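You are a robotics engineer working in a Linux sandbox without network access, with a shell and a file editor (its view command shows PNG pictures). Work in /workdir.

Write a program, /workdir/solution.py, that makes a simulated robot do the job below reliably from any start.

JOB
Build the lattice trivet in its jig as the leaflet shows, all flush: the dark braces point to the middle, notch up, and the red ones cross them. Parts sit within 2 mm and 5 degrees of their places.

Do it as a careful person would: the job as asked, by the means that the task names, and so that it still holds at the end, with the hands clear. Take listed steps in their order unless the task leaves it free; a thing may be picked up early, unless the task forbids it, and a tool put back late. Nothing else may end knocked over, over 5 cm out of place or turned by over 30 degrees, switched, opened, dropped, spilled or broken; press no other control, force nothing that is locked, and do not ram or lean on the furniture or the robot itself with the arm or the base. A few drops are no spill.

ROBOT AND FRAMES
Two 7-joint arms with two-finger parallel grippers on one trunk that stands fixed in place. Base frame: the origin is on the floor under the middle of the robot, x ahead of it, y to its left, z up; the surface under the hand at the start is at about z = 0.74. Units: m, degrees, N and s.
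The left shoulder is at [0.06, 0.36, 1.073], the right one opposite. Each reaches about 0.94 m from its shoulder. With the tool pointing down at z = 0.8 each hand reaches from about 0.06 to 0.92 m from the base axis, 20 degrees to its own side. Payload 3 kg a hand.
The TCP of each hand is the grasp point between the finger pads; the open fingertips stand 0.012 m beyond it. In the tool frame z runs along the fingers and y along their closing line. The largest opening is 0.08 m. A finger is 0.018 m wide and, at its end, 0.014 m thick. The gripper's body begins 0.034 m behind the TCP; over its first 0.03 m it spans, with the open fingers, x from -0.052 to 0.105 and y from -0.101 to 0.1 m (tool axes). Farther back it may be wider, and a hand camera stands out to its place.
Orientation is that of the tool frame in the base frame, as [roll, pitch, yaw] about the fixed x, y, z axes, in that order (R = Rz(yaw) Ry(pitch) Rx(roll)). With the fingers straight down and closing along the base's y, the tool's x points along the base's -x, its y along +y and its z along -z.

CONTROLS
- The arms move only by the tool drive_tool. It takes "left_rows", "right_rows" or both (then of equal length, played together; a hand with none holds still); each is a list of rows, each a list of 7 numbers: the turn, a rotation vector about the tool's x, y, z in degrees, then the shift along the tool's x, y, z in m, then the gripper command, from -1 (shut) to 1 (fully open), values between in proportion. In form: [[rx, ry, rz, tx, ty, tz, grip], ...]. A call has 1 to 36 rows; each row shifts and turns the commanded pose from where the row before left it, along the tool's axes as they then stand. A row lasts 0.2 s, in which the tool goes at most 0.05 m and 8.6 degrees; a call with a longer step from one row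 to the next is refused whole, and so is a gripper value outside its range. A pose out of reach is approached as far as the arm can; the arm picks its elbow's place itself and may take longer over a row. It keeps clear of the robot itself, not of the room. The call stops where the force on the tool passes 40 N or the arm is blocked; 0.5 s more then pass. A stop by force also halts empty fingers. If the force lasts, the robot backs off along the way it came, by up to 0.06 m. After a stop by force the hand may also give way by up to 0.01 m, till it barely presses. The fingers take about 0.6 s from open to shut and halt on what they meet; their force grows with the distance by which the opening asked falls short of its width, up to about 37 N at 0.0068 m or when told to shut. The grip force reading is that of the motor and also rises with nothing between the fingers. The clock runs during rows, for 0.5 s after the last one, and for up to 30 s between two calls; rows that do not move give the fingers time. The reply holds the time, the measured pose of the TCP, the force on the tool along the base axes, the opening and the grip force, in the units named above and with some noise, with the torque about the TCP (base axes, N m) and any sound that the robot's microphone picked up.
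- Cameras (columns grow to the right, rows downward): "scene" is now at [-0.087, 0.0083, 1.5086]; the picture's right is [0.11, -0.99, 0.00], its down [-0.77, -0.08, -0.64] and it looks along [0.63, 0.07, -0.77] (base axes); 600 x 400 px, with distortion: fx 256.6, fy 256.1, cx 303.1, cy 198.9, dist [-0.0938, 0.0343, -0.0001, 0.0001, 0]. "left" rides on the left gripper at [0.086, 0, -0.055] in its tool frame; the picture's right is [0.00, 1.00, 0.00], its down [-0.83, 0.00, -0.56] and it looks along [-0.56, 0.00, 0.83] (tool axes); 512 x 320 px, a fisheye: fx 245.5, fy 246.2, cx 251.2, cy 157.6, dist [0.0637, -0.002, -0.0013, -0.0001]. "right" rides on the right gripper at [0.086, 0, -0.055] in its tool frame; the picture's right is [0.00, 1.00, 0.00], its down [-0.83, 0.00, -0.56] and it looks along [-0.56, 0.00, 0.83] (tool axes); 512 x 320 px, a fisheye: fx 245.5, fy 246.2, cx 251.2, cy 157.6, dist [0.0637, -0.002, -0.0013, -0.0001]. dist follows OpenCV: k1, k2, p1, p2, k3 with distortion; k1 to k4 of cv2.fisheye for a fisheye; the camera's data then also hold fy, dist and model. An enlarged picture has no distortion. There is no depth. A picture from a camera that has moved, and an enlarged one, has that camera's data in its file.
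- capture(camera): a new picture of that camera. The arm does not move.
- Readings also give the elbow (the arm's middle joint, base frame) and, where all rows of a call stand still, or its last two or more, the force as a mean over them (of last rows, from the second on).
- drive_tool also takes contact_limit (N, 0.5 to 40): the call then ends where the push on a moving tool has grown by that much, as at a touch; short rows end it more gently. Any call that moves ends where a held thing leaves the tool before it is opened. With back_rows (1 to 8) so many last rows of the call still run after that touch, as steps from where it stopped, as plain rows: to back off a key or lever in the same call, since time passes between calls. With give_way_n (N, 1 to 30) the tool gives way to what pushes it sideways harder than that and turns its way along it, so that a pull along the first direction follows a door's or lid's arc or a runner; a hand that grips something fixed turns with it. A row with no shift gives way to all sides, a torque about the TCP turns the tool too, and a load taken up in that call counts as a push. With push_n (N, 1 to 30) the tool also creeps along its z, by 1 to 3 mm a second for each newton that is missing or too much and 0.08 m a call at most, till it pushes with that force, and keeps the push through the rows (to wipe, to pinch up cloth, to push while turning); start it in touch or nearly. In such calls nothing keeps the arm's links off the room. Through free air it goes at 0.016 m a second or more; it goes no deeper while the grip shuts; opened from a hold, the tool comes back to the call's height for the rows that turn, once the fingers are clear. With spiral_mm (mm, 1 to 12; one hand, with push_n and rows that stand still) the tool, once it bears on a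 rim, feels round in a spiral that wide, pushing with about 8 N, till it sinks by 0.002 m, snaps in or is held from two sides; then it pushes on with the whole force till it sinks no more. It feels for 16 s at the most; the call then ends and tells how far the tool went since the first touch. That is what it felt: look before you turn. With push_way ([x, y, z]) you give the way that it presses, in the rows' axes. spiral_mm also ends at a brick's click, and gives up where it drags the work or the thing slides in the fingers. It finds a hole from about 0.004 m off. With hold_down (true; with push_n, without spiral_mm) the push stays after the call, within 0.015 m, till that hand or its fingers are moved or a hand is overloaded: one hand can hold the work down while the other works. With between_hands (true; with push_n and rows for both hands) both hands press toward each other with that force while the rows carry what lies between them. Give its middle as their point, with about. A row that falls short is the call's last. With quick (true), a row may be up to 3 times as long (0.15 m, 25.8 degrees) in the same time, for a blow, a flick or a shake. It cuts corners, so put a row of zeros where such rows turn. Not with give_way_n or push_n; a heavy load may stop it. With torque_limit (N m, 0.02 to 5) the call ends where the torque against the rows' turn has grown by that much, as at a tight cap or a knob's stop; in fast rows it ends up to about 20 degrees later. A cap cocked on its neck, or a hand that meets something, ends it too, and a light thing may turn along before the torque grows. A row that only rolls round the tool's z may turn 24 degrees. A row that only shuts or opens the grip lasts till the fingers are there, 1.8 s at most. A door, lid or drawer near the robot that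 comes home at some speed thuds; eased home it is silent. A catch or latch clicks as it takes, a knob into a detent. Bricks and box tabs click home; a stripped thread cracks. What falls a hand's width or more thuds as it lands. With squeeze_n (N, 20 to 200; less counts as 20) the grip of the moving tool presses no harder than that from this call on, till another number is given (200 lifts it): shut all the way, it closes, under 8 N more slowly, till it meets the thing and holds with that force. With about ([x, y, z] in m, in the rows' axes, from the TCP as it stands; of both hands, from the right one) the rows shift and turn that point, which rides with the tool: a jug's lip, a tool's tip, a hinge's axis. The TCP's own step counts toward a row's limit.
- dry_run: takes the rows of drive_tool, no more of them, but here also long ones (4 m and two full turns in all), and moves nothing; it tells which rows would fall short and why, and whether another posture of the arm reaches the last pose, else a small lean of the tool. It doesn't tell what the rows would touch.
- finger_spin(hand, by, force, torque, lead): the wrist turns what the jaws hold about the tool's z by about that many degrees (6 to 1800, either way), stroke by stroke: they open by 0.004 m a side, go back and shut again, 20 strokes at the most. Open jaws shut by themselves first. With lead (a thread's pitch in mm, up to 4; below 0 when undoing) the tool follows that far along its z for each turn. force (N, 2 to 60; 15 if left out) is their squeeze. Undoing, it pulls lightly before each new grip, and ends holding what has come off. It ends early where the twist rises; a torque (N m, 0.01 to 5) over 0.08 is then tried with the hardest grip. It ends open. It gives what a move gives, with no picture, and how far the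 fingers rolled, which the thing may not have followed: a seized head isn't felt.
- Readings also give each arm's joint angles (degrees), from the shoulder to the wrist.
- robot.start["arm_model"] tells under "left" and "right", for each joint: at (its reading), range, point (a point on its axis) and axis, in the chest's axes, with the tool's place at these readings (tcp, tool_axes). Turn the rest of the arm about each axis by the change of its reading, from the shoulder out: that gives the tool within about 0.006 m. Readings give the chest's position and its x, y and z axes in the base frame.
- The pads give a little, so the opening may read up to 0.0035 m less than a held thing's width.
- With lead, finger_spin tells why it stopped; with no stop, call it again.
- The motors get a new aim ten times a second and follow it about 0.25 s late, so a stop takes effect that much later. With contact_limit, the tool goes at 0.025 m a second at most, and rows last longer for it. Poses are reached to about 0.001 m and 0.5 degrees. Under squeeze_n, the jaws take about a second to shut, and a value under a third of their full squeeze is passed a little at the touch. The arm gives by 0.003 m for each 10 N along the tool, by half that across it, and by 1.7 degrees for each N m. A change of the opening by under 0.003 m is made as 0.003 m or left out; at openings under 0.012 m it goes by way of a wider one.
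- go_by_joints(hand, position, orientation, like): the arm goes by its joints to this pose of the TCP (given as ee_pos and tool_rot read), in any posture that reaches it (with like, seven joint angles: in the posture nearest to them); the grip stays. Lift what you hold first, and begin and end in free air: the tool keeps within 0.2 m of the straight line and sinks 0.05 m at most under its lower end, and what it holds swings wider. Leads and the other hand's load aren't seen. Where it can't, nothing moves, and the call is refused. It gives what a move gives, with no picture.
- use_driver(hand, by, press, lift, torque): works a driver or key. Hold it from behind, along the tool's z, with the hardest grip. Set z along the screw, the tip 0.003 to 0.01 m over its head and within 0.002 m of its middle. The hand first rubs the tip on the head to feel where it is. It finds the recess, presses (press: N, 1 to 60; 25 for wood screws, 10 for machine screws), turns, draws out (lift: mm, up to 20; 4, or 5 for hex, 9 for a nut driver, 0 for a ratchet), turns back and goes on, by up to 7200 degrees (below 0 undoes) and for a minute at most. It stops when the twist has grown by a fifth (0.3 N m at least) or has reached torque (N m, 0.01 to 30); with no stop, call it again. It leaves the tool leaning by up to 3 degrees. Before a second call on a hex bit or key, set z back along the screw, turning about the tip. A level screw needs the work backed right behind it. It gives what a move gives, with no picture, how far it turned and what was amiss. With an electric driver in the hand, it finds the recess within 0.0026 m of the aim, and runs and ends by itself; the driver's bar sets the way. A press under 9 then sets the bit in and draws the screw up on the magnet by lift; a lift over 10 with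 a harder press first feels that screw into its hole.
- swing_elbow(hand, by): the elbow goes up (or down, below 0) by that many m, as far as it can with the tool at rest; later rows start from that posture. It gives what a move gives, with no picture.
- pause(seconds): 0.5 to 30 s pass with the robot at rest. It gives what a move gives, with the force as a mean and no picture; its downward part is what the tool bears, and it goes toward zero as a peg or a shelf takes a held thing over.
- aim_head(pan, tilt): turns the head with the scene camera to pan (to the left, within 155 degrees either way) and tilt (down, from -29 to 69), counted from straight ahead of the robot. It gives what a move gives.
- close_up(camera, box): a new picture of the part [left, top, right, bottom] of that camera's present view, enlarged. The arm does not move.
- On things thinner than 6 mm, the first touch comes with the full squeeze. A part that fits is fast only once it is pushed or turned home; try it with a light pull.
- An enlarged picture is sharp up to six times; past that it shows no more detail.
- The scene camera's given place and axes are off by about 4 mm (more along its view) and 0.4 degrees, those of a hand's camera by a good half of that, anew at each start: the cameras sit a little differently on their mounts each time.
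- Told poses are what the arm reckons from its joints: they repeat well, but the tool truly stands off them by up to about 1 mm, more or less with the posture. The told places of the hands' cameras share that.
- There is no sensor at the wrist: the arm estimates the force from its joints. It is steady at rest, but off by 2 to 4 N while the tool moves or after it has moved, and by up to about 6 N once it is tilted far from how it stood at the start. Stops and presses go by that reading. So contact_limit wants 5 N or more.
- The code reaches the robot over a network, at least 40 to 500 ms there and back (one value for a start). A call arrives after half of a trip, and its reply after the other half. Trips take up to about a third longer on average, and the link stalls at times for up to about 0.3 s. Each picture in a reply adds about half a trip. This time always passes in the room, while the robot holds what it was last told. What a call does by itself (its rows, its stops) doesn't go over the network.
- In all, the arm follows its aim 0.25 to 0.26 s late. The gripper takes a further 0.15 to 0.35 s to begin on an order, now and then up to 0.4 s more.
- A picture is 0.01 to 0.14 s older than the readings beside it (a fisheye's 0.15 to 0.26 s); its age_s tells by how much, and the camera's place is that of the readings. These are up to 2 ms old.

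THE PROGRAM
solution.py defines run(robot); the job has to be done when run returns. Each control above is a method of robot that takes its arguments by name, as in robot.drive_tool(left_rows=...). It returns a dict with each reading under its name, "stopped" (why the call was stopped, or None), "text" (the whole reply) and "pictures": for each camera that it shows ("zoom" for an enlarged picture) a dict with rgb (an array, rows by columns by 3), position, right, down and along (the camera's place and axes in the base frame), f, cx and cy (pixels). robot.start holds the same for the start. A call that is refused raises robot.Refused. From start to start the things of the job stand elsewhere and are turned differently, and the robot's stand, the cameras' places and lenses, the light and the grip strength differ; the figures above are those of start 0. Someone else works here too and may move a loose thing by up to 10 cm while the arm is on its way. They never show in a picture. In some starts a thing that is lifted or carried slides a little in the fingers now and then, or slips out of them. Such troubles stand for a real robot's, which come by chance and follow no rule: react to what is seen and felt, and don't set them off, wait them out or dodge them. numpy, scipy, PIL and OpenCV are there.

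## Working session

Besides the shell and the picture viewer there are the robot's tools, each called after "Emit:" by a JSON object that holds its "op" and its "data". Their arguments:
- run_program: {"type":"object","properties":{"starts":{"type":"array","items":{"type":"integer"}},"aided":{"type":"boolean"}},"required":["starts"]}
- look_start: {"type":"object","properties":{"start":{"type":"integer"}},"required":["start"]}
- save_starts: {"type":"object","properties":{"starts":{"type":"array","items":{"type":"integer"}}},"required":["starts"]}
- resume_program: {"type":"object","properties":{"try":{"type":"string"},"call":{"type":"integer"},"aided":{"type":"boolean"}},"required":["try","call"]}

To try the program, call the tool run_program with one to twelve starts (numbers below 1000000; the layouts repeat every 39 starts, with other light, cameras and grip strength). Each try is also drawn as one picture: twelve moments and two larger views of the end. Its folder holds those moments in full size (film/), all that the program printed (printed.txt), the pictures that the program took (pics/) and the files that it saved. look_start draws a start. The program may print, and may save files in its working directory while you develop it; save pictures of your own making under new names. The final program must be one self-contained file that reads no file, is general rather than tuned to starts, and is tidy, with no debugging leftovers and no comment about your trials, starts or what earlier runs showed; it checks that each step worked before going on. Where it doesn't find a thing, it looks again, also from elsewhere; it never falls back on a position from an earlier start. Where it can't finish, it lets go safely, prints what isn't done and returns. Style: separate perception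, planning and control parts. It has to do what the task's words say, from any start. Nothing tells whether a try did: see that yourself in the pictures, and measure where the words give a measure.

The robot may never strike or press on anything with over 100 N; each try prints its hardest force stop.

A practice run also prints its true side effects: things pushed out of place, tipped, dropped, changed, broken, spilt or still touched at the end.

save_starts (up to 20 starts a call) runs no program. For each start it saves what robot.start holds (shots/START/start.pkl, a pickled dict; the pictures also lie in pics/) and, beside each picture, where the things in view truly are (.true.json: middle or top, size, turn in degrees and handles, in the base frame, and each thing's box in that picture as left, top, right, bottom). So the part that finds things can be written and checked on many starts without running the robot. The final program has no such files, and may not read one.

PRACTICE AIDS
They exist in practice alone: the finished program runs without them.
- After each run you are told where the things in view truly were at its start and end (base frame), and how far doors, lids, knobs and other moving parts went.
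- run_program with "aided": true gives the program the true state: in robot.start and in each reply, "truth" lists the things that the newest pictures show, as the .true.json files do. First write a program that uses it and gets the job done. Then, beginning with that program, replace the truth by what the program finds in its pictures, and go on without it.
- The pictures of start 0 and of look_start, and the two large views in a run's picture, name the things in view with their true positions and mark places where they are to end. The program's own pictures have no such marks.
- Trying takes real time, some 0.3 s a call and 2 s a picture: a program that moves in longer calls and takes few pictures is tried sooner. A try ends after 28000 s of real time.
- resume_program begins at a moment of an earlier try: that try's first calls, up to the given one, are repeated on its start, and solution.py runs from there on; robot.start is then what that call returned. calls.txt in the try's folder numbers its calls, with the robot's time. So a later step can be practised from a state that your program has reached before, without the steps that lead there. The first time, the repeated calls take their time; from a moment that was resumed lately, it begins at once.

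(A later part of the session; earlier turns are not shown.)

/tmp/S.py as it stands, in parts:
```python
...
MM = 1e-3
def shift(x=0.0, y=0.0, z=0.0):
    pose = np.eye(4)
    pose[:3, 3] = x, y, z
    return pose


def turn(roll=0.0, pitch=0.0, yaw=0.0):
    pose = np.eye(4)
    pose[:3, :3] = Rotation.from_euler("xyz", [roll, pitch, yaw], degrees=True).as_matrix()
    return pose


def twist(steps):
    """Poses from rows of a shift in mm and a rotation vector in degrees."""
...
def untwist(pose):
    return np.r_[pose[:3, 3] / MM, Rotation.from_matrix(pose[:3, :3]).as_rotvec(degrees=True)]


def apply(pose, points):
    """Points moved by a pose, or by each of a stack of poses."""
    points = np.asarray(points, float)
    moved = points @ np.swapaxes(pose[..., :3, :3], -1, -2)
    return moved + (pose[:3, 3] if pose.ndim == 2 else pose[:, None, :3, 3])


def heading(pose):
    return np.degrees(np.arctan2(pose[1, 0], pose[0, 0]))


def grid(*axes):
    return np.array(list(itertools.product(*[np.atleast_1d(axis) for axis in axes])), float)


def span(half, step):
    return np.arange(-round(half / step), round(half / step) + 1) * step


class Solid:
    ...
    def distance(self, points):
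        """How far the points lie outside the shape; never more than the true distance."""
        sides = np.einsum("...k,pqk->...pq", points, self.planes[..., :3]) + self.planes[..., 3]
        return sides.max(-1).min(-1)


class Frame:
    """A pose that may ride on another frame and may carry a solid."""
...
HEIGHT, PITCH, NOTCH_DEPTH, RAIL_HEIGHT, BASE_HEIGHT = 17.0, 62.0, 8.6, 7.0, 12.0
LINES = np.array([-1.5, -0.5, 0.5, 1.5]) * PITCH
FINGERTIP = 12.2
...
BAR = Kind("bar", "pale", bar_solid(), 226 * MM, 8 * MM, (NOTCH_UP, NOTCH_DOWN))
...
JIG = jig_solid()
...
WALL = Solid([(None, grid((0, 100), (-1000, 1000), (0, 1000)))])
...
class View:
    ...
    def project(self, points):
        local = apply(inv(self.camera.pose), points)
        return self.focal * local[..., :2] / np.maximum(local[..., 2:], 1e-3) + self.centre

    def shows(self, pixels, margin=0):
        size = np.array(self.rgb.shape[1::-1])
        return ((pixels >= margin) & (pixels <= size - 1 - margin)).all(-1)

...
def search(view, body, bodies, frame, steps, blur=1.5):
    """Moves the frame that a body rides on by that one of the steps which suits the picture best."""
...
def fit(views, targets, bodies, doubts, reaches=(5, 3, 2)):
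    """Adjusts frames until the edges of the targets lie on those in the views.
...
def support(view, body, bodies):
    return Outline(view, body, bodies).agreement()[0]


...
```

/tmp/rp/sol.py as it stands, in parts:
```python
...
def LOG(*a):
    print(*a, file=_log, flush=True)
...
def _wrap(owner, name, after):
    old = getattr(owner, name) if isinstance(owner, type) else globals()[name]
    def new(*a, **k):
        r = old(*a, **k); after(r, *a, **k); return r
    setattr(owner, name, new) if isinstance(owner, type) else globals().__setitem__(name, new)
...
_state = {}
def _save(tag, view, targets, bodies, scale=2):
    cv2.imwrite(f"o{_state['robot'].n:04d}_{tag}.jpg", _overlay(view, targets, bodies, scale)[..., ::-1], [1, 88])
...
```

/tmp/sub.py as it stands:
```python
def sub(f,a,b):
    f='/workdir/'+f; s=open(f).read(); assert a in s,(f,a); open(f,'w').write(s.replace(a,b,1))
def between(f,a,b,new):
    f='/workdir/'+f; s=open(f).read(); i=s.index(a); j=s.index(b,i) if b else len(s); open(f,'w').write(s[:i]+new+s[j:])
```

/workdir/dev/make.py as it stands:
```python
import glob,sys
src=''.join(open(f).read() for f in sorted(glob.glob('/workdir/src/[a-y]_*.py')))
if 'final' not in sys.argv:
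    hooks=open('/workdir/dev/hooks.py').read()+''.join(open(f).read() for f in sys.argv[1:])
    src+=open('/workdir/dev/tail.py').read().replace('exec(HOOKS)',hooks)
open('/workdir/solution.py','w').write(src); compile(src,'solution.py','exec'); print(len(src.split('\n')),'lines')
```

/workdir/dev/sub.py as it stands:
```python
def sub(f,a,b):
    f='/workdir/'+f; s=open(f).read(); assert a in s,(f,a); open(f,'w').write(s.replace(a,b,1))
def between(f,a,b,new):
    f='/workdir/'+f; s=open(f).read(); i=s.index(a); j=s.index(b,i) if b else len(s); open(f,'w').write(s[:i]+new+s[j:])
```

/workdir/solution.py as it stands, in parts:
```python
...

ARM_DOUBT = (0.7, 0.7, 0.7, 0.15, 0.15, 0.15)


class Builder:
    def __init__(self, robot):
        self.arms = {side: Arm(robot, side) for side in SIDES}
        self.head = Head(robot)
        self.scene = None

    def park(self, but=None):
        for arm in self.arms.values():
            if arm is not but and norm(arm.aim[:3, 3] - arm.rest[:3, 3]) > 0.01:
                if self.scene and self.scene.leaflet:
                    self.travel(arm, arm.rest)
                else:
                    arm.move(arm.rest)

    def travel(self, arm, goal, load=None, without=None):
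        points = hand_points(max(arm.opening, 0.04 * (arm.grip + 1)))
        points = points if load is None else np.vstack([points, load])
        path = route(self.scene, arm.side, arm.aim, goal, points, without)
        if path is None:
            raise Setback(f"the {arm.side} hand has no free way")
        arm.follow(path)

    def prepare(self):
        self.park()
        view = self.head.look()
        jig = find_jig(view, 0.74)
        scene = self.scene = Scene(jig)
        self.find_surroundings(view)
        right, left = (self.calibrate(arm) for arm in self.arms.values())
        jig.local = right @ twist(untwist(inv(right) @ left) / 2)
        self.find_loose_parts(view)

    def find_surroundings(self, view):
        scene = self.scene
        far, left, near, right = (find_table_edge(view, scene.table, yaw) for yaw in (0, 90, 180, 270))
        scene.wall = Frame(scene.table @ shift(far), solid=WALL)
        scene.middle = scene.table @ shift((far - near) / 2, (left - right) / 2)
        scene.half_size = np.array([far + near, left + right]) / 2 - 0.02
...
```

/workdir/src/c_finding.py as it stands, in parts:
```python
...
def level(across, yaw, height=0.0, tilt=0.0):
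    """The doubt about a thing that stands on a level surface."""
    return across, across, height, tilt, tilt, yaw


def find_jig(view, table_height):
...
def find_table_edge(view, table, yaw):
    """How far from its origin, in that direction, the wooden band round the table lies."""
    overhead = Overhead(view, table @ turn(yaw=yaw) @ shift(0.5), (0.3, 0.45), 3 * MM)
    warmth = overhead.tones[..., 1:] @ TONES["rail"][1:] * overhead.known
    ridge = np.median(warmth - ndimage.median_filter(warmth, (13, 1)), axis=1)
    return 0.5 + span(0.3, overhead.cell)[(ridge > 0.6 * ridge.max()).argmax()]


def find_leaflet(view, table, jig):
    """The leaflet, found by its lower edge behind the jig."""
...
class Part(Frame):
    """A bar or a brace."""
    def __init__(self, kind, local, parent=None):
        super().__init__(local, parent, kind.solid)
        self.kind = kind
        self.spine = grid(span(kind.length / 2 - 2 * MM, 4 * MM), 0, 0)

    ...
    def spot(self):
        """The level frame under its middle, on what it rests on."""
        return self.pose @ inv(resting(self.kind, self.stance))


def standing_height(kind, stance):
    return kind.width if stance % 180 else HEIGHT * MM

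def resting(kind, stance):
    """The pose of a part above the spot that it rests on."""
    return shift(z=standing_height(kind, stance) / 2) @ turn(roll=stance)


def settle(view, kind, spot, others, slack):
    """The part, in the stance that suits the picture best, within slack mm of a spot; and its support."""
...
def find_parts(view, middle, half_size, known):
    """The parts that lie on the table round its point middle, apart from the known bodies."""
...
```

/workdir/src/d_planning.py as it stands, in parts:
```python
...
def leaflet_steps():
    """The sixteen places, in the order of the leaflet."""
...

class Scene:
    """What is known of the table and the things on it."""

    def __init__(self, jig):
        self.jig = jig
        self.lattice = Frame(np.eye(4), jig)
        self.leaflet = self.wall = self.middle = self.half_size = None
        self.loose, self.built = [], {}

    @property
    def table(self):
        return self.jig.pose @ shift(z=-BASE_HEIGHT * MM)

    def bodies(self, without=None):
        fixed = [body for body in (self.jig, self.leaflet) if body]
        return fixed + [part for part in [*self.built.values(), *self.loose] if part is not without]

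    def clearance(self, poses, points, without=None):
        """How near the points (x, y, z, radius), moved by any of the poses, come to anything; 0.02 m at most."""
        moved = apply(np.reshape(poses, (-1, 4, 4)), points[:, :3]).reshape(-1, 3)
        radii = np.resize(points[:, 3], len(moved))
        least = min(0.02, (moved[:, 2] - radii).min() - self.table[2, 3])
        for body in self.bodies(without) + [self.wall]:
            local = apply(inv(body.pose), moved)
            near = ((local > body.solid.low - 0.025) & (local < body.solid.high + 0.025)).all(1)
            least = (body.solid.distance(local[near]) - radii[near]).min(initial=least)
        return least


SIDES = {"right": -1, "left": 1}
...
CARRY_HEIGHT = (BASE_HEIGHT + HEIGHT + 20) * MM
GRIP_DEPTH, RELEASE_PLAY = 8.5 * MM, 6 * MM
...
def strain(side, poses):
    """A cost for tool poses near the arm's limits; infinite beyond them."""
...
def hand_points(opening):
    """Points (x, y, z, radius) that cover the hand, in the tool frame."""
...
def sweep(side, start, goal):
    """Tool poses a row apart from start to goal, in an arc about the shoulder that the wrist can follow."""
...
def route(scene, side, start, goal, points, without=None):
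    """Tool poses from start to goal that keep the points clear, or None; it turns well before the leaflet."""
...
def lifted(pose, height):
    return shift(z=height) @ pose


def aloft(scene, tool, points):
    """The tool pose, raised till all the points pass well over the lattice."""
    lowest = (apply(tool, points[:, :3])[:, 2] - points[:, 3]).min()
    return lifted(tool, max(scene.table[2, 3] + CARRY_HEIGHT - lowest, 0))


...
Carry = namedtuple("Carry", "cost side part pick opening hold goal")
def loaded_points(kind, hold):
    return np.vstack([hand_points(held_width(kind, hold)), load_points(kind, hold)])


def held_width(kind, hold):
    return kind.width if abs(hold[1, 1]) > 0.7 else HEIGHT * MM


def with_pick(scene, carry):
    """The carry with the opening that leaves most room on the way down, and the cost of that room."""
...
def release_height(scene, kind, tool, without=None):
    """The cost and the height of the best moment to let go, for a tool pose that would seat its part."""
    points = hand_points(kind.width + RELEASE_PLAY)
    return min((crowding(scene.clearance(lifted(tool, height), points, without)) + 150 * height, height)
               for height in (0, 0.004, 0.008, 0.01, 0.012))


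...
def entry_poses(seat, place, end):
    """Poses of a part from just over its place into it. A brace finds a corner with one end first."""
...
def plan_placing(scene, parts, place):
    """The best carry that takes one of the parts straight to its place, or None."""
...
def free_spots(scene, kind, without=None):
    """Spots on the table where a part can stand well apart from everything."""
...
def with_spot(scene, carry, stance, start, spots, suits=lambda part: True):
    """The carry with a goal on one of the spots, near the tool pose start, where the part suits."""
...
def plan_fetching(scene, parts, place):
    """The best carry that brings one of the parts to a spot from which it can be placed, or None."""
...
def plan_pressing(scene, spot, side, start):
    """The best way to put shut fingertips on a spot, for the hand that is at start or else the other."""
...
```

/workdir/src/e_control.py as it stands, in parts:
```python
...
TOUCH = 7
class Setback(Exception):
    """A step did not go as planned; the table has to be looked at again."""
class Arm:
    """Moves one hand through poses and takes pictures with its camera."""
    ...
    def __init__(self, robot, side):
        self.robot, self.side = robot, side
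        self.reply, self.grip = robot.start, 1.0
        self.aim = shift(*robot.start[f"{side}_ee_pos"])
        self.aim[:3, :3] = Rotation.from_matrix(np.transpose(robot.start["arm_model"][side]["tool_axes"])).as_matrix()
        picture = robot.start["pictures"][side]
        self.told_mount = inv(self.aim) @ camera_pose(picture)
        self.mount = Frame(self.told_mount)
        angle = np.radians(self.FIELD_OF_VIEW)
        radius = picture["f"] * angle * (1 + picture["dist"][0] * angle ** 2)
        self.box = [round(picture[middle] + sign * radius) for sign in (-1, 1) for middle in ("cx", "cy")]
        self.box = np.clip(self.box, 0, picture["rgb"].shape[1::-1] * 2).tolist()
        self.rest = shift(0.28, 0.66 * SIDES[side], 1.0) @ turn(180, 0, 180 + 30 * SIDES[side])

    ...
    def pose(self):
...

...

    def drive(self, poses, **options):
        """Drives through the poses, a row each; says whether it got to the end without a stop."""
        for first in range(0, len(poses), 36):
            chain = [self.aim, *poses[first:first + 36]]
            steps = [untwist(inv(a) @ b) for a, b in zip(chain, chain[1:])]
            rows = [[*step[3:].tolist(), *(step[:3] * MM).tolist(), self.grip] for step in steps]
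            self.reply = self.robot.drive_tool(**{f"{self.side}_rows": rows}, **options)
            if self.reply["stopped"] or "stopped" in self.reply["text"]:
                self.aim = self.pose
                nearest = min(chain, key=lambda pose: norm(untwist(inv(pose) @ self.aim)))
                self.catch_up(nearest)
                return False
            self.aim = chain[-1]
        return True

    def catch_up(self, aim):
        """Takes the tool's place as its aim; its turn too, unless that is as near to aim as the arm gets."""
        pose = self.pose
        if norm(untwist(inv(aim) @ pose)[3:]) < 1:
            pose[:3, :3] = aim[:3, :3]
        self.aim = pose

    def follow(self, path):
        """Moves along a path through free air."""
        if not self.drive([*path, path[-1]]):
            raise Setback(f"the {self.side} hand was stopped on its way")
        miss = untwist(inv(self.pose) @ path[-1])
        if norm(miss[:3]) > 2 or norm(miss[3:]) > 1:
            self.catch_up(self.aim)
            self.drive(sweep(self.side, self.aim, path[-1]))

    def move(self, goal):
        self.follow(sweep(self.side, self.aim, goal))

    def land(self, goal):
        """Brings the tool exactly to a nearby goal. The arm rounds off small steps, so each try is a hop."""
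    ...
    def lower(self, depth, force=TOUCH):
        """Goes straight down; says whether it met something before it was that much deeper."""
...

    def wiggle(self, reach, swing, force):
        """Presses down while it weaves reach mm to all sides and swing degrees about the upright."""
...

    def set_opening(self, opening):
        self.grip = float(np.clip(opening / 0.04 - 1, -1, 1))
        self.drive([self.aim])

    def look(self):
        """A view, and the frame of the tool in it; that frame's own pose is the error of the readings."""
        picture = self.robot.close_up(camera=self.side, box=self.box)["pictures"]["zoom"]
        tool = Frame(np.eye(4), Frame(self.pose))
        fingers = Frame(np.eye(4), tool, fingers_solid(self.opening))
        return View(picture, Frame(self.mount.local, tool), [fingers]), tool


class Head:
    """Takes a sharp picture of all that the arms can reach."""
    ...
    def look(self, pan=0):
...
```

```bash
cd /workdir; cat > /tmp/e1.py <<'EOF'
exec(open('/workdir/dev/sub.py').read())
between('src/d_planning.py','class Scene:','SIDES = ','')
sub('src/c_finding.py','''        self.kind = kind
''','''        self.kind, self.inspected = kind, False
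''')
sub('src/c_finding.py','''        return self.pose @ inv(resting(self.kind, self.stance))
''','''        return self.pose @ inv(resting(self.kind, self.stance))

    def is_near(self, other):
        return self.kind is other.kind and other.solid.distance(apply(inv(other.pose) @ self.pose, self.spine)).max() < 0.004
''')
open('/workdir/src/c_finding.py','a').write('''

ARM_DOUBT = (0.7, 0.7, 0.7, 0.15, 0.15, 0.15)


class Scene:
    """What is known of the table and the things on it."""

    def __init__(self, jig):
        self.jig = jig
        self.lattice = Frame(np.eye(4), jig)
        self.leaflet = self.wall = self.middle = self.half_size = None
        self.loose, self.built = [], {}

    @property
    def table(self):
        return self.jig.pose @ shift(z=-BASE_HEIGHT * MM)

    def bodies(self, without=None):
        fixed = [body for body in (self.jig, self.leaflet) if body]
        return fixed + [part for part in [*self.built.values(), *self.loose] if part is not without]

    def find_surroundings(self, view):
        far, left, near, right = (find_table_edge(view, self.table, yaw) for yaw in (0, 90, 180, 270))
        self.wall = Frame(self.table @ shift(far), solid=WALL)
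        self.middle = self.table @ shift((far - near) / 2, (left - right) / 2)
        self.half_size = np.array([far + near, left + right]) / 2 - 0.02
        self.leaflet = find_leaflet(view, self.table, self.jig)

    def find_loose_parts(self, view):
        """Aligns the head's view on the jig, and finds the parts in it."""
        known = [self.jig, *self.built.values()]
        search(view, self.jig, known, view.camera, grid(span(16, 2), span(16, 2), 0, 0, 0, 0), blur=3)
        fit([view], [self.jig], known, {view.camera: (6, 6, 8, 0.4, 0.4, 0.4)}, reaches=(8, 5, 3))
        self.find_surroundings(view)
        found = find_parts(view, self.middle, self.half_size, known + [self.leaflet])
        self.loose = [next((old for old in self.loose if old.inspected and old.is_near(new)), new) for new in found]

    def measure_hold(self, view, tool, load):
        """The held part's pose in the tool; the same fit corrects the tool's frame and the lattice."""
        grip = Frame(np.eye(4), tool)
        held = Part(load.kind, load.local, grip)
        bodies = self.bodies() + [held]
        near = [part for part in self.built.values() if view.shows(view.project(apply(part.pose, part.spine))).any()]
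        seats = [part.local for part in near]
        self.lattice.local = np.eye(4)
        doubts = {tool: ARM_DOUBT, **{part: level(0.25, 0.1) for part in near}}
        if len(self.built) >= len(LINES):
            doubts[self.lattice] = level(0.4, 0.15)
        targets = [held, self.jig] + near
        search(view, held, bodies, grip, grid(span(8, 1), 0, span(3, 1), 0, span(6, 1), 0))
        fit([view], targets, bodies, {**doubts, grip: (1.5, 0.3, 1, 0.5, 1, 0.3)}, reaches=(8, 5, 3, 2))
        # Seen end on, a part shows its tilt poorly; so it is taken to have stayed unless it clearly slid.
        slide = untwist(grip.local)
        if norm(slide[:3]) < 1.5 and abs(slide[4]) < 1.3:
            grip.local = np.eye(4)
            fit([view], targets, bodies, {**doubts, grip: (0.7, 0.3, 0.35, 0.5, 0.35, 0.3)}, reaches=(3, 2))
        for part, seat in zip(near, seats):
            part.local = seat
        return grip.local @ load.local

    def clearance(self, poses, points, without=None):
        """How near the points (x, y, z, radius), moved by any of the poses, come to anything; 0.02 m at most."""
        moved = apply(np.reshape(poses, (-1, 4, 4)), points[:, :3]).reshape(-1, 3)
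        radii = np.resize(points[:, 3], len(moved))
        least = min(0.02, (moved[:, 2] - radii).min() - self.table[2, 3])
        for body in self.bodies(without) + [self.wall]:
            local = apply(inv(body.pose), moved)
            near = ((local > body.solid.low - 0.025) & (local < body.solid.high + 0.025)).all(1)
            least = (body.solid.distance(local[near]) - radii[near]).min(initial=least)
        return least
''')
F='src/e_control.py'
sub(F,'self.reply, self.grip = robot.start, 1.0','self.reply, self.asked_opening, self.load = robot.start, 0.08, None')
sub(F,'''    def drive(self''','''    @property
    def points(self):
        """Points that cover the hand and what it holds."""
        if self.load:
            return loaded_points(self.load.kind, self.load.local)
        return hand_points(max(self.opening, self.asked_opening))

    def drive(self''')
sub(F,'''        for first in range(0, len(poses), 36):''','''        grip = float(np.clip(self.asked_opening / 0.04 - 1, -1, 1))
        for first in range(0, len(poses), 36):''')
sub(F,'.tolist(), self.grip]','.tolist(), grip]')
between(F,'''            if self.reply["stopped"] or''','    def catch_up','''            stopped = self.reply["stopped"] or "stopped" in self.reply["text"]
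            self.aim = chain[-1]
            if stopped:
                self.catch_up(min(chain, key=lambda pose: norm(untwist(inv(pose) @ self.pose))))
            if self.load and self.opening < 0.003:
                kind, self.load = self.load.kind, None
                raise Setback(f"a {kind.name} is not in the {self.side} hand")
            if stopped:
                return False
        return True

''')
between(F,'''        miss = untwist(inv(self.pose) @ path[-1])''','    def move','''        if self.is_off(path[-1], 2, 1):
            self.catch_up(self.aim)
            self.drive(sweep(self.side, self.aim, path[-1]))
            if self.is_off(path[-1], 6, 3):
                self.catch_up(self.aim)
                raise Setback(f"the {self.side} hand fell short")

    def is_off(self, goal, millimetres, degrees):
        miss = untwist(inv(self.pose) @ goal)
        return norm(miss[:3]) > millimetres or norm(miss[3:]) > degrees

''')
between(F,'''    def set_opening''','    def look','''    def set_opening(self, opening):
        self.asked_opening = opening
        self.drive([self.aim])

    def release(self, play):
        width, self.load = held_width(self.load.kind, self.load.local), None
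        self.set_opening(width + play)

''')
EOF
python3 /tmp/e1.py
cat > src/f_builder.py <<'EOF'


# ------------------------------------------------------------------------------------------------
# Control: the job
# ------------------------------------------------------------------------------------------------

PUSH, FLUSH, ENTERED = 15, 1.6 * MM, 2.5 * MM
TRIES = 8


class Insertion:
    """Brings a held part into its place by sight and touch."""

    def __init__(self, scene, arm, place, goal):
        self.scene, self.arm, self.place = scene, arm, place
        self.seat = inv(scene.lattice.pose) @ goal
        self.home = self.ways = None

    def sight(self):
        """Looks, and works out the tool's readings with the part seated and on the two ways in."""
        scene, arm = self.scene, self.arm
        view, tool = arm.look()
        arm.load.local = scene.measure_hold(view, tool, arm.load)
        offset, goal, grasp = tool.parent.pose @ inv(tool.pose), scene.lattice.pose @ self.seat, inv(arm.load.local)
        self.home = offset @ goal @ grasp
        self.ways = [offset @ entry_poses(goal, self.place, end) @ grasp for end in (1, -1)]

    def heights(self):
        """How far the two ends of the part are above their seats."""
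        load = self.arm.load
        ends = apply(load.local, load.spine[[0, -1]])
        return (apply(self.arm.pose, ends) - apply(self.home, ends))[:, 2]

    def line_up(self, attempt):
        """Puts the part exactly over its place, and returns the way in. Tries take the ways in turn."""
        arm = self.arm
        self.sight()
        costs = [strain(arm.side, way).max() + release_height(self.scene, self.place.kind, self.home)[0] for way in self.ways]
        usable = [index for index in np.argsort(costs) if np.isfinite(costs[index])]
        if not usable:
            raise Setback(f"{self.place.name} has slid too far in the fingers")
        index = usable[attempt % len(usable)]
        arm.land(self.ways[index][0])
        self.sight()
        arm.land(self.ways[index][0])
        return self.ways[index]

    def enter_bar(self):
        """Lowers a bar, and weaves it in if an end stays up; says whether it has entered."""
        arm = self.arm
        arm.lower(arm.pose[2, 3] - self.home[2, 3] + 3 * MM)
        self.sight()
        for reach in (1, 1.6):
            if self.heights().max() > FLUSH:
                arm.wiggle(reach, 0.7 * reach, TOUCH)
                self.sight()
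        return self.heights().min() < self.place.entry - ENTERED

    def enter_brace(self, way):
        """Says whether both ends of the brace have entered."""
        arm = self.arm
        arm.drive(way[1:] @ inv(way[0]) @ arm.aim, contact_limit=10)
        self.sight()
        return self.heights().max() < self.place.entry - ENTERED

    def run(self):
        """Leaves the part in its place, as deep as the fingers can follow it."""
        arm, kind = self.arm, self.place.kind
        for attempt in range(4):
            way = self.line_up(attempt)
            if self.enter_bar() if kind is BAR else self.enter_brace(way):
                break
            arm.move(lifted(way[0], 8 * MM))
        else:
            raise Setback(f"{self.place.name} does not go in")
        short = release_height(self.scene, kind, self.home)[1]
        arm.lower(arm.pose[2, 3] - self.home[2, 3] + (-short if short else 6 * MM), PUSH)
        arm.release(RELEASE_PLAY)


class Builder:
    """Looks, plans and moves until each place of the leaflet is filled."""

    def __init__(self, robot):
        self.arms = {side: Arm(robot, side) for side in SIDES}
        self.head = Head(robot)
        self.scene = None

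    def travel(self, arm, goal):
        path = route(self.scene, arm.side, arm.aim, goal, arm.points)
        if path is None:
            raise Setback(f"the {arm.side} hand has no free way")
        arm.follow(path)

    def rise(self, arm):
        arm.move(aloft(self.scene, arm.aim, arm.points))

    def park(self, but=None):
        for arm in self.arms.values():
            if arm is not but and norm(arm.aim[:3, 3] - arm.rest[:3, 3]) > 0.01:
                if self.scene:
                    self.travel(arm, arm.rest)
                else:
                    arm.move(arm.rest)

    def prepare(self):
        self.park()
        view = self.head.look()
        jig = find_jig(view, 0.74)
        self.scene = Scene(jig)
        self.scene.find_surroundings(view)
        right, left = (self.calibrate(arm) for arm in self.arms.values())
        jig.local = right @ twist(untwist(inv(right) @ left) / 2)
        self.scene.find_loose_parts(view)

    def calibrate(self, arm):
        """Finds where the camera sits on the hand, from three sides and a touch; returns the jig's pose."""
        jig, inward, views, tools = Frame(self.scene.jig.pose, solid=JIG), -SIDES[arm.side], [], []
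        self.park(but=arm)
        for x, y, z, yaw in ((-0.03, -0.07, 0.17, 90), (-0.12, -0.03, 0.17, 0), (-0.07, -0.05, 0.08, 40)):
            self.travel(arm, self.scene.jig.pose @ shift(x, y * inward, z) @ turn(180, 0, 180 + yaw * inward))
            view, tool = arm.look()
            views.append(view)
            tools.append(tool)
        search(views[0], jig, [jig], jig, grid(span(18, 2), span(18, 2), span(9, 3), 0, 0, 0), blur=3)
        fit(views[:1], [jig], [jig], {jig: level(5, 2, height=5)}, reaches=(8, 5))
        mounts = tuple(view.camera for view in views)
        doubts = {mounts: (2, 2, 5, 0.3, 0.3, 0.3), **{tool: (0.3, 0.3, 0.3, 0.06, 0.06, 0.06) for tool in tools}}
        fit(views, [jig], [jig], {jig: level(5, 1, height=5), **doubts}, reaches=(12, 8, 4))
        arm.set_opening(0)
        floor = lifted(arm.aim, jig.pose[2, 3] + FINGERTIP * MM - arm.aim[2, 3])
        arm.move(lifted(floor, 0.015))
        if not arm.lower(0.03):
            raise Setback("the jig's floor is not where it was seen")
        sink = shift(z=arm.pose[2, 3] - floor[2, 3])
        arm.move(lifted(floor, CARRY_HEIGHT))
        for frame in (jig, *mounts):
            frame.local = inv(frame.pose @ inv(frame.local)) @ sink @ frame.pose
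        fit(views, [jig], [jig], {jig: level(3, 1), **doubts}, reaches=(5, 3, 2))
        arm.mount.local = mounts[0].local
        return jig.pose

    def inspect(self, arm, part):
        """Measures a loose part with the hand camera; says whether it stands as was thought."""
        seen, share = settle(arm.look()[0], part.kind, part.spot, self.scene.bodies(without=part), 6)
        part.inspected = share > 0.55
        if not part.inspected:
            raise Setback(f"a {part.kind.name} is not where it was")
        stance, part.local = part.stance, seen.pose
        return part.stance == stance

    def pick_up(self, carry):
        """Looks at the part, grips and lifts it; says False if what it sees calls for another plan."""
        arm, scene, part = self.arms[carry.side], self.scene, carry.part
        self.park(but=arm)
        arm.asked_opening = carry.opening
        self.travel(arm, lifted(part.spot @ carry.pick, CARRY_HEIGHT))
        if not self.inspect(arm, part) or np.isinf(with_pick(scene, carry).cost):
            return False
        pick = part.spot @ carry.pick
        arm.land(lifted(pick, 0.015))
        arm.lower(arm.pose[2, 3] - pick[2, 3])
        if arm.pose[2, 3] > pick[2, 3] + 2.5 * MM:
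            raise Setback(f"the fingers met something beside a {part.kind.name}")
        arm.set_opening(0)
        scene.loose.remove(part)
        arm.load = Part(part.kind, twist(untwist(inv(arm.pose) @ pick) * (1, 0, 1, 0, 1, 0)) @ carry.hold)
        self.rise(arm)
        return True

    def carry_over(self, arm, goal):
        self.travel(arm, aloft(self.scene, goal @ inv(arm.load.local), arm.points))

    def put_down(self, arm, goal):
        """Stands the held part on the table at goal and lets go."""
        self.carry_over(arm, goal)
        arm.load.local = self.scene.measure_hold(*arm.look(), arm.load)
        arm.move(lifted(goal @ inv(arm.load.local), 0.006))
        arm.lower(0.012)
        self.scene.loose.append(Part(arm.load.kind, goal))
        arm.release(2 * RELEASE_PLAY)
        self.rise(arm)

    def put_in(self, arm, goal, place):
        """Puts the held part into its place, presses it home and feels whether it is flush."""
        scene = self.scene
        self.carry_over(arm, goal)
        far_end = shift(-inv(arm.load.local)[0, 3]) @ inv(resting(place.kind, place.stance)) @ shift(z=HEIGHT * MM)
        insertion = Insertion(scene, arm, place, goal)
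        insertion.run()
        part = scene.built[place.name] = Part(place.kind, insertion.seat, scene.lattice)
        self.rise(arm)
        if not self.press(arm, scene.lattice.pose @ level_seat(part.local) @ far_end):
            del scene.built[place.name]
            raise Setback(f"{place.name} is not flush")

    def press(self, arm, spot):
        """Presses on a spot with shut fingertips, weaving if need be; says whether they get down to it."""
        press = plan_pressing(self.scene, spot, arm.side, arm.aim)
        arm = self.arms[press.side]
        self.park(but=arm)
        arm.asked_opening = 0
        self.travel(arm, lifted(press.tool, 0.02))
        arm.lower(0.028, PUSH)
        for reach in (1.5, 2.5):
            if arm.pose[2, 3] - press.tool[2, 3] > FLUSH:
                arm.wiggle(reach, 0, PUSH)
        proud = arm.pose[2, 3] - press.tool[2, 3]
        LOG("  PRESSED", round(proud * 1e3, 2), press.side, round(press.cost, 1))
        self.rise(arm)
        return abs(proud) < FLUSH

    def advance(self, place):
        """Takes one step toward filling a place."""
        scene = self.scene
        ready = [part for part in scene.loose if part.kind is place.kind and part.stance == place.stance]
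        carry = plan_placing(scene, ready, place)
        if carry:
            if self.pick_up(carry):
                self.put_in(self.arms[carry.side], carry.goal, place)
            return
        carry = plan_fetching(scene, ready, place)
        if not carry:
            raise Setback(f"no part for {place.name} can be taken")
        if self.pick_up(carry):
            self.put_down(self.arms[carry.side], carry.goal)

    def put_away(self, arm):
        """Stands the held part on a free spot."""
        part = Part(arm.load.kind, arm.pose @ arm.load.local)
        carry = Carry(0, arm.side, part, None, None, arm.load.local, None)
        carry = with_spot(self.scene, carry, part.stance, arm.aim, free_spots(self.scene, part.kind))
        if np.isinf(carry.cost):
            raise Setback(f"there is no room for a {part.kind.name}")
        self.put_down(arm, carry.goal)

    def recover(self):
        """Frees and clears the hands, and looks at the table again."""
        for arm in self.arms.values():
            self.rise(arm)
            if arm.load:
                self.put_away(arm)
        self.park()
        self.scene.find_loose_parts(self.head.look())

    def fill(self, place):
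        """Says whether the place got its part."""
        upset = False
        for _ in range(TRIES):
            try:
                if upset:
                    self.recover()
                upset = False
                self.advance(place)
            except Setback as setback:
                print(f"{place.name}: {setback}")
                upset = True
            if place.name in self.scene.built and not upset:
                return True
        return False

    def build(self):
        self.prepare()
        for place in leaflet_steps():
            if not self.fill(place):
                print("not done:", place.name)
                break
        self.park()


def run(robot):
    Builder(robot).build()
EOF
```

```text
(no output)
```

```bash
cd /workdir; cat > /tmp/e1.py <<'EOF'
exec(open('/workdir/dev/sub.py').read())
F='src/f_builder.py'
between(F,'''        far_end = shift(''','''            del scene.built''','''        Insertion(scene, arm, place, goal).run()
        part = scene.built[place.name] = Part(place.kind, place.pose, scene.lattice)
        gripped_at = (inv(part.spot) @ arm.pose)[0, 3]
        self.rise(arm)
        if not self.press(arm, part.spot @ shift(-gripped_at, 0, HEIGHT * MM)):
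''')
sub(F,'''        scene.loose.remove(part)
''','''        if not -4 * MM < arm.opening - held_width(part.kind, carry.hold) < 2 * MM:
            arm.set_opening(carry.opening)
            raise Setback(f"the fingers did not close on a {part.kind.name}")
        scene.loose.remove(part)
''')
EOF
python3 /tmp/e1.py
cat > dev/hooks.py <<'EOF'
def _eul(T): return Rotation.from_matrix(T[:3, :3]).as_euler("xyz", degrees=True).round().astype(int).tolist()
def _cal(r, self, arm):
    views, targets, bodies, doubts = _state["fit"]
    LOG("CAL", arm.side, "mount", untwist(inv(arm.told_mount) @ arm.mount.local), "jig", untwist(r), [round(support(v, targets[0], bodies), 2) for v in views])
_wrap(Builder, "calibrate", _cal)
def _parts(r, s, view):
    LOG("SURVEY leaflet", untwist(inv(s.table) @ s.leaflet.pose)[[0, 1, 5]], len(s.loose), [(p.kind.name[0], p.stance, (p.pose[:2, 3] * 1e3).round().astype(int).tolist(), round(heading(p.pose))) for p in s.loose])
    _save("survey", view, s.loose + [s.jig, s.leaflet] + list(s.built.values()), s.bodies(), 1)
_wrap(Scene, "find_loose_parts", _parts)
_old_pick = Builder.pick_up
def _pick(self, c):
    LOG("PLAN", _state.get("place"), c.side, round(c.cost, 2), c.part.pose[:2, 3] * 1e3, "pick", _eul(c.part.spot @ c.pick), "put", c.goal[:2, 3] * 1e3, _eul(c.goal @ inv(c.hold)), round(c.opening * 1e3))
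    _state["carry"] = c
    return _old_pick(self, c)
Builder.pick_up = _pick
_old_fill = Builder.fill
def _fill(self, place):
    _state["place"] = place.name
    return _old_fill(self, place)
Builder.fill = _fill
def _settle(r, view, kind, spot, others, slack):
    if view.blockers:
        LOG("  SETTLE", untwist(inv(spot) @ r[0].spot), r[0].stance, round(r[1], 2), np.array(r[0].tries)); _save("settle", view, [r[0]], others + [r[0]], 1)
_wrap(None, "settle", _settle)
def _hold(r, s, view, tool, load):
    views, targets, bodies, doubts = _state["fit"]; held = targets[0]; c = _state["carry"]
    LOG("  SIGHT h", untwist(r @ inv(c.hold)), "arm", untwist(tool.local)[[0, 1, 2, 5]], "part-goal", untwist(inv(c.goal) @ held.pose), "sup", round(support(view, held, bodies), 2), round(support(view, s.jig, bodies), 2), "lat", untwist(s.lattice.local)[[0, 1, 5]])
    _save("sight", view, targets, bodies, 1)
_wrap(Scene, "measure_hold", _hold)
def _heights(r, self): LOG("  HEIGHTS", r * 1e3)
_wrap(Insertion, "heights", _heights)
def _lined(r, self, attempt): LOG("  LINED", attempt, untwist(inv(r[0]) @ self.arm.pose))
_wrap(Insertion, "line_up", _lined)
_old_release = Arm.release
def _release(self, play):
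    LOG("  RELEASE"); return _old_release(self, play)
Arm.release = _release
def _wig(r, self, *a): LOG("  WIGGLED", a)
_wrap(Arm, "wiggle", _wig)
_old_init = Setback.__init__
def _setback(self, *a): LOG("SETBACK", *a); _old_init(self, *a)
Setback.__init__ = _setback
EOF
python3 dev/make.py
```

```text
1442 lines
```

Emit:
{"op": "run_program", "data": {"starts": [18]}}

```text
start 18: the program ran to its end; ended at 484 s after 272 calls; force stops 0; side effects: none; picture: runs/016_start18/film.png
truly, at the start (base frame, m): 
truly, at the end (base frame, m): 
lower bar 1: a bar is not in the right hand
lower bar 4: lower bar 4 is not flush
lower bar 4: no part for lower bar 4 can be taken
lower bar 4: no part for lower bar 4 can be taken
lower bar 4: no part for lower bar 4 can be taken
lower bar 4: no part for lower bar 4 can be taken
lower bar 4: no part for lower bar 4 can be taken
lower bar 4: no part for lower bar 4 can be taken
lower bar 4: no part for lower bar 4 can be taken
not done: lower bar 4
```

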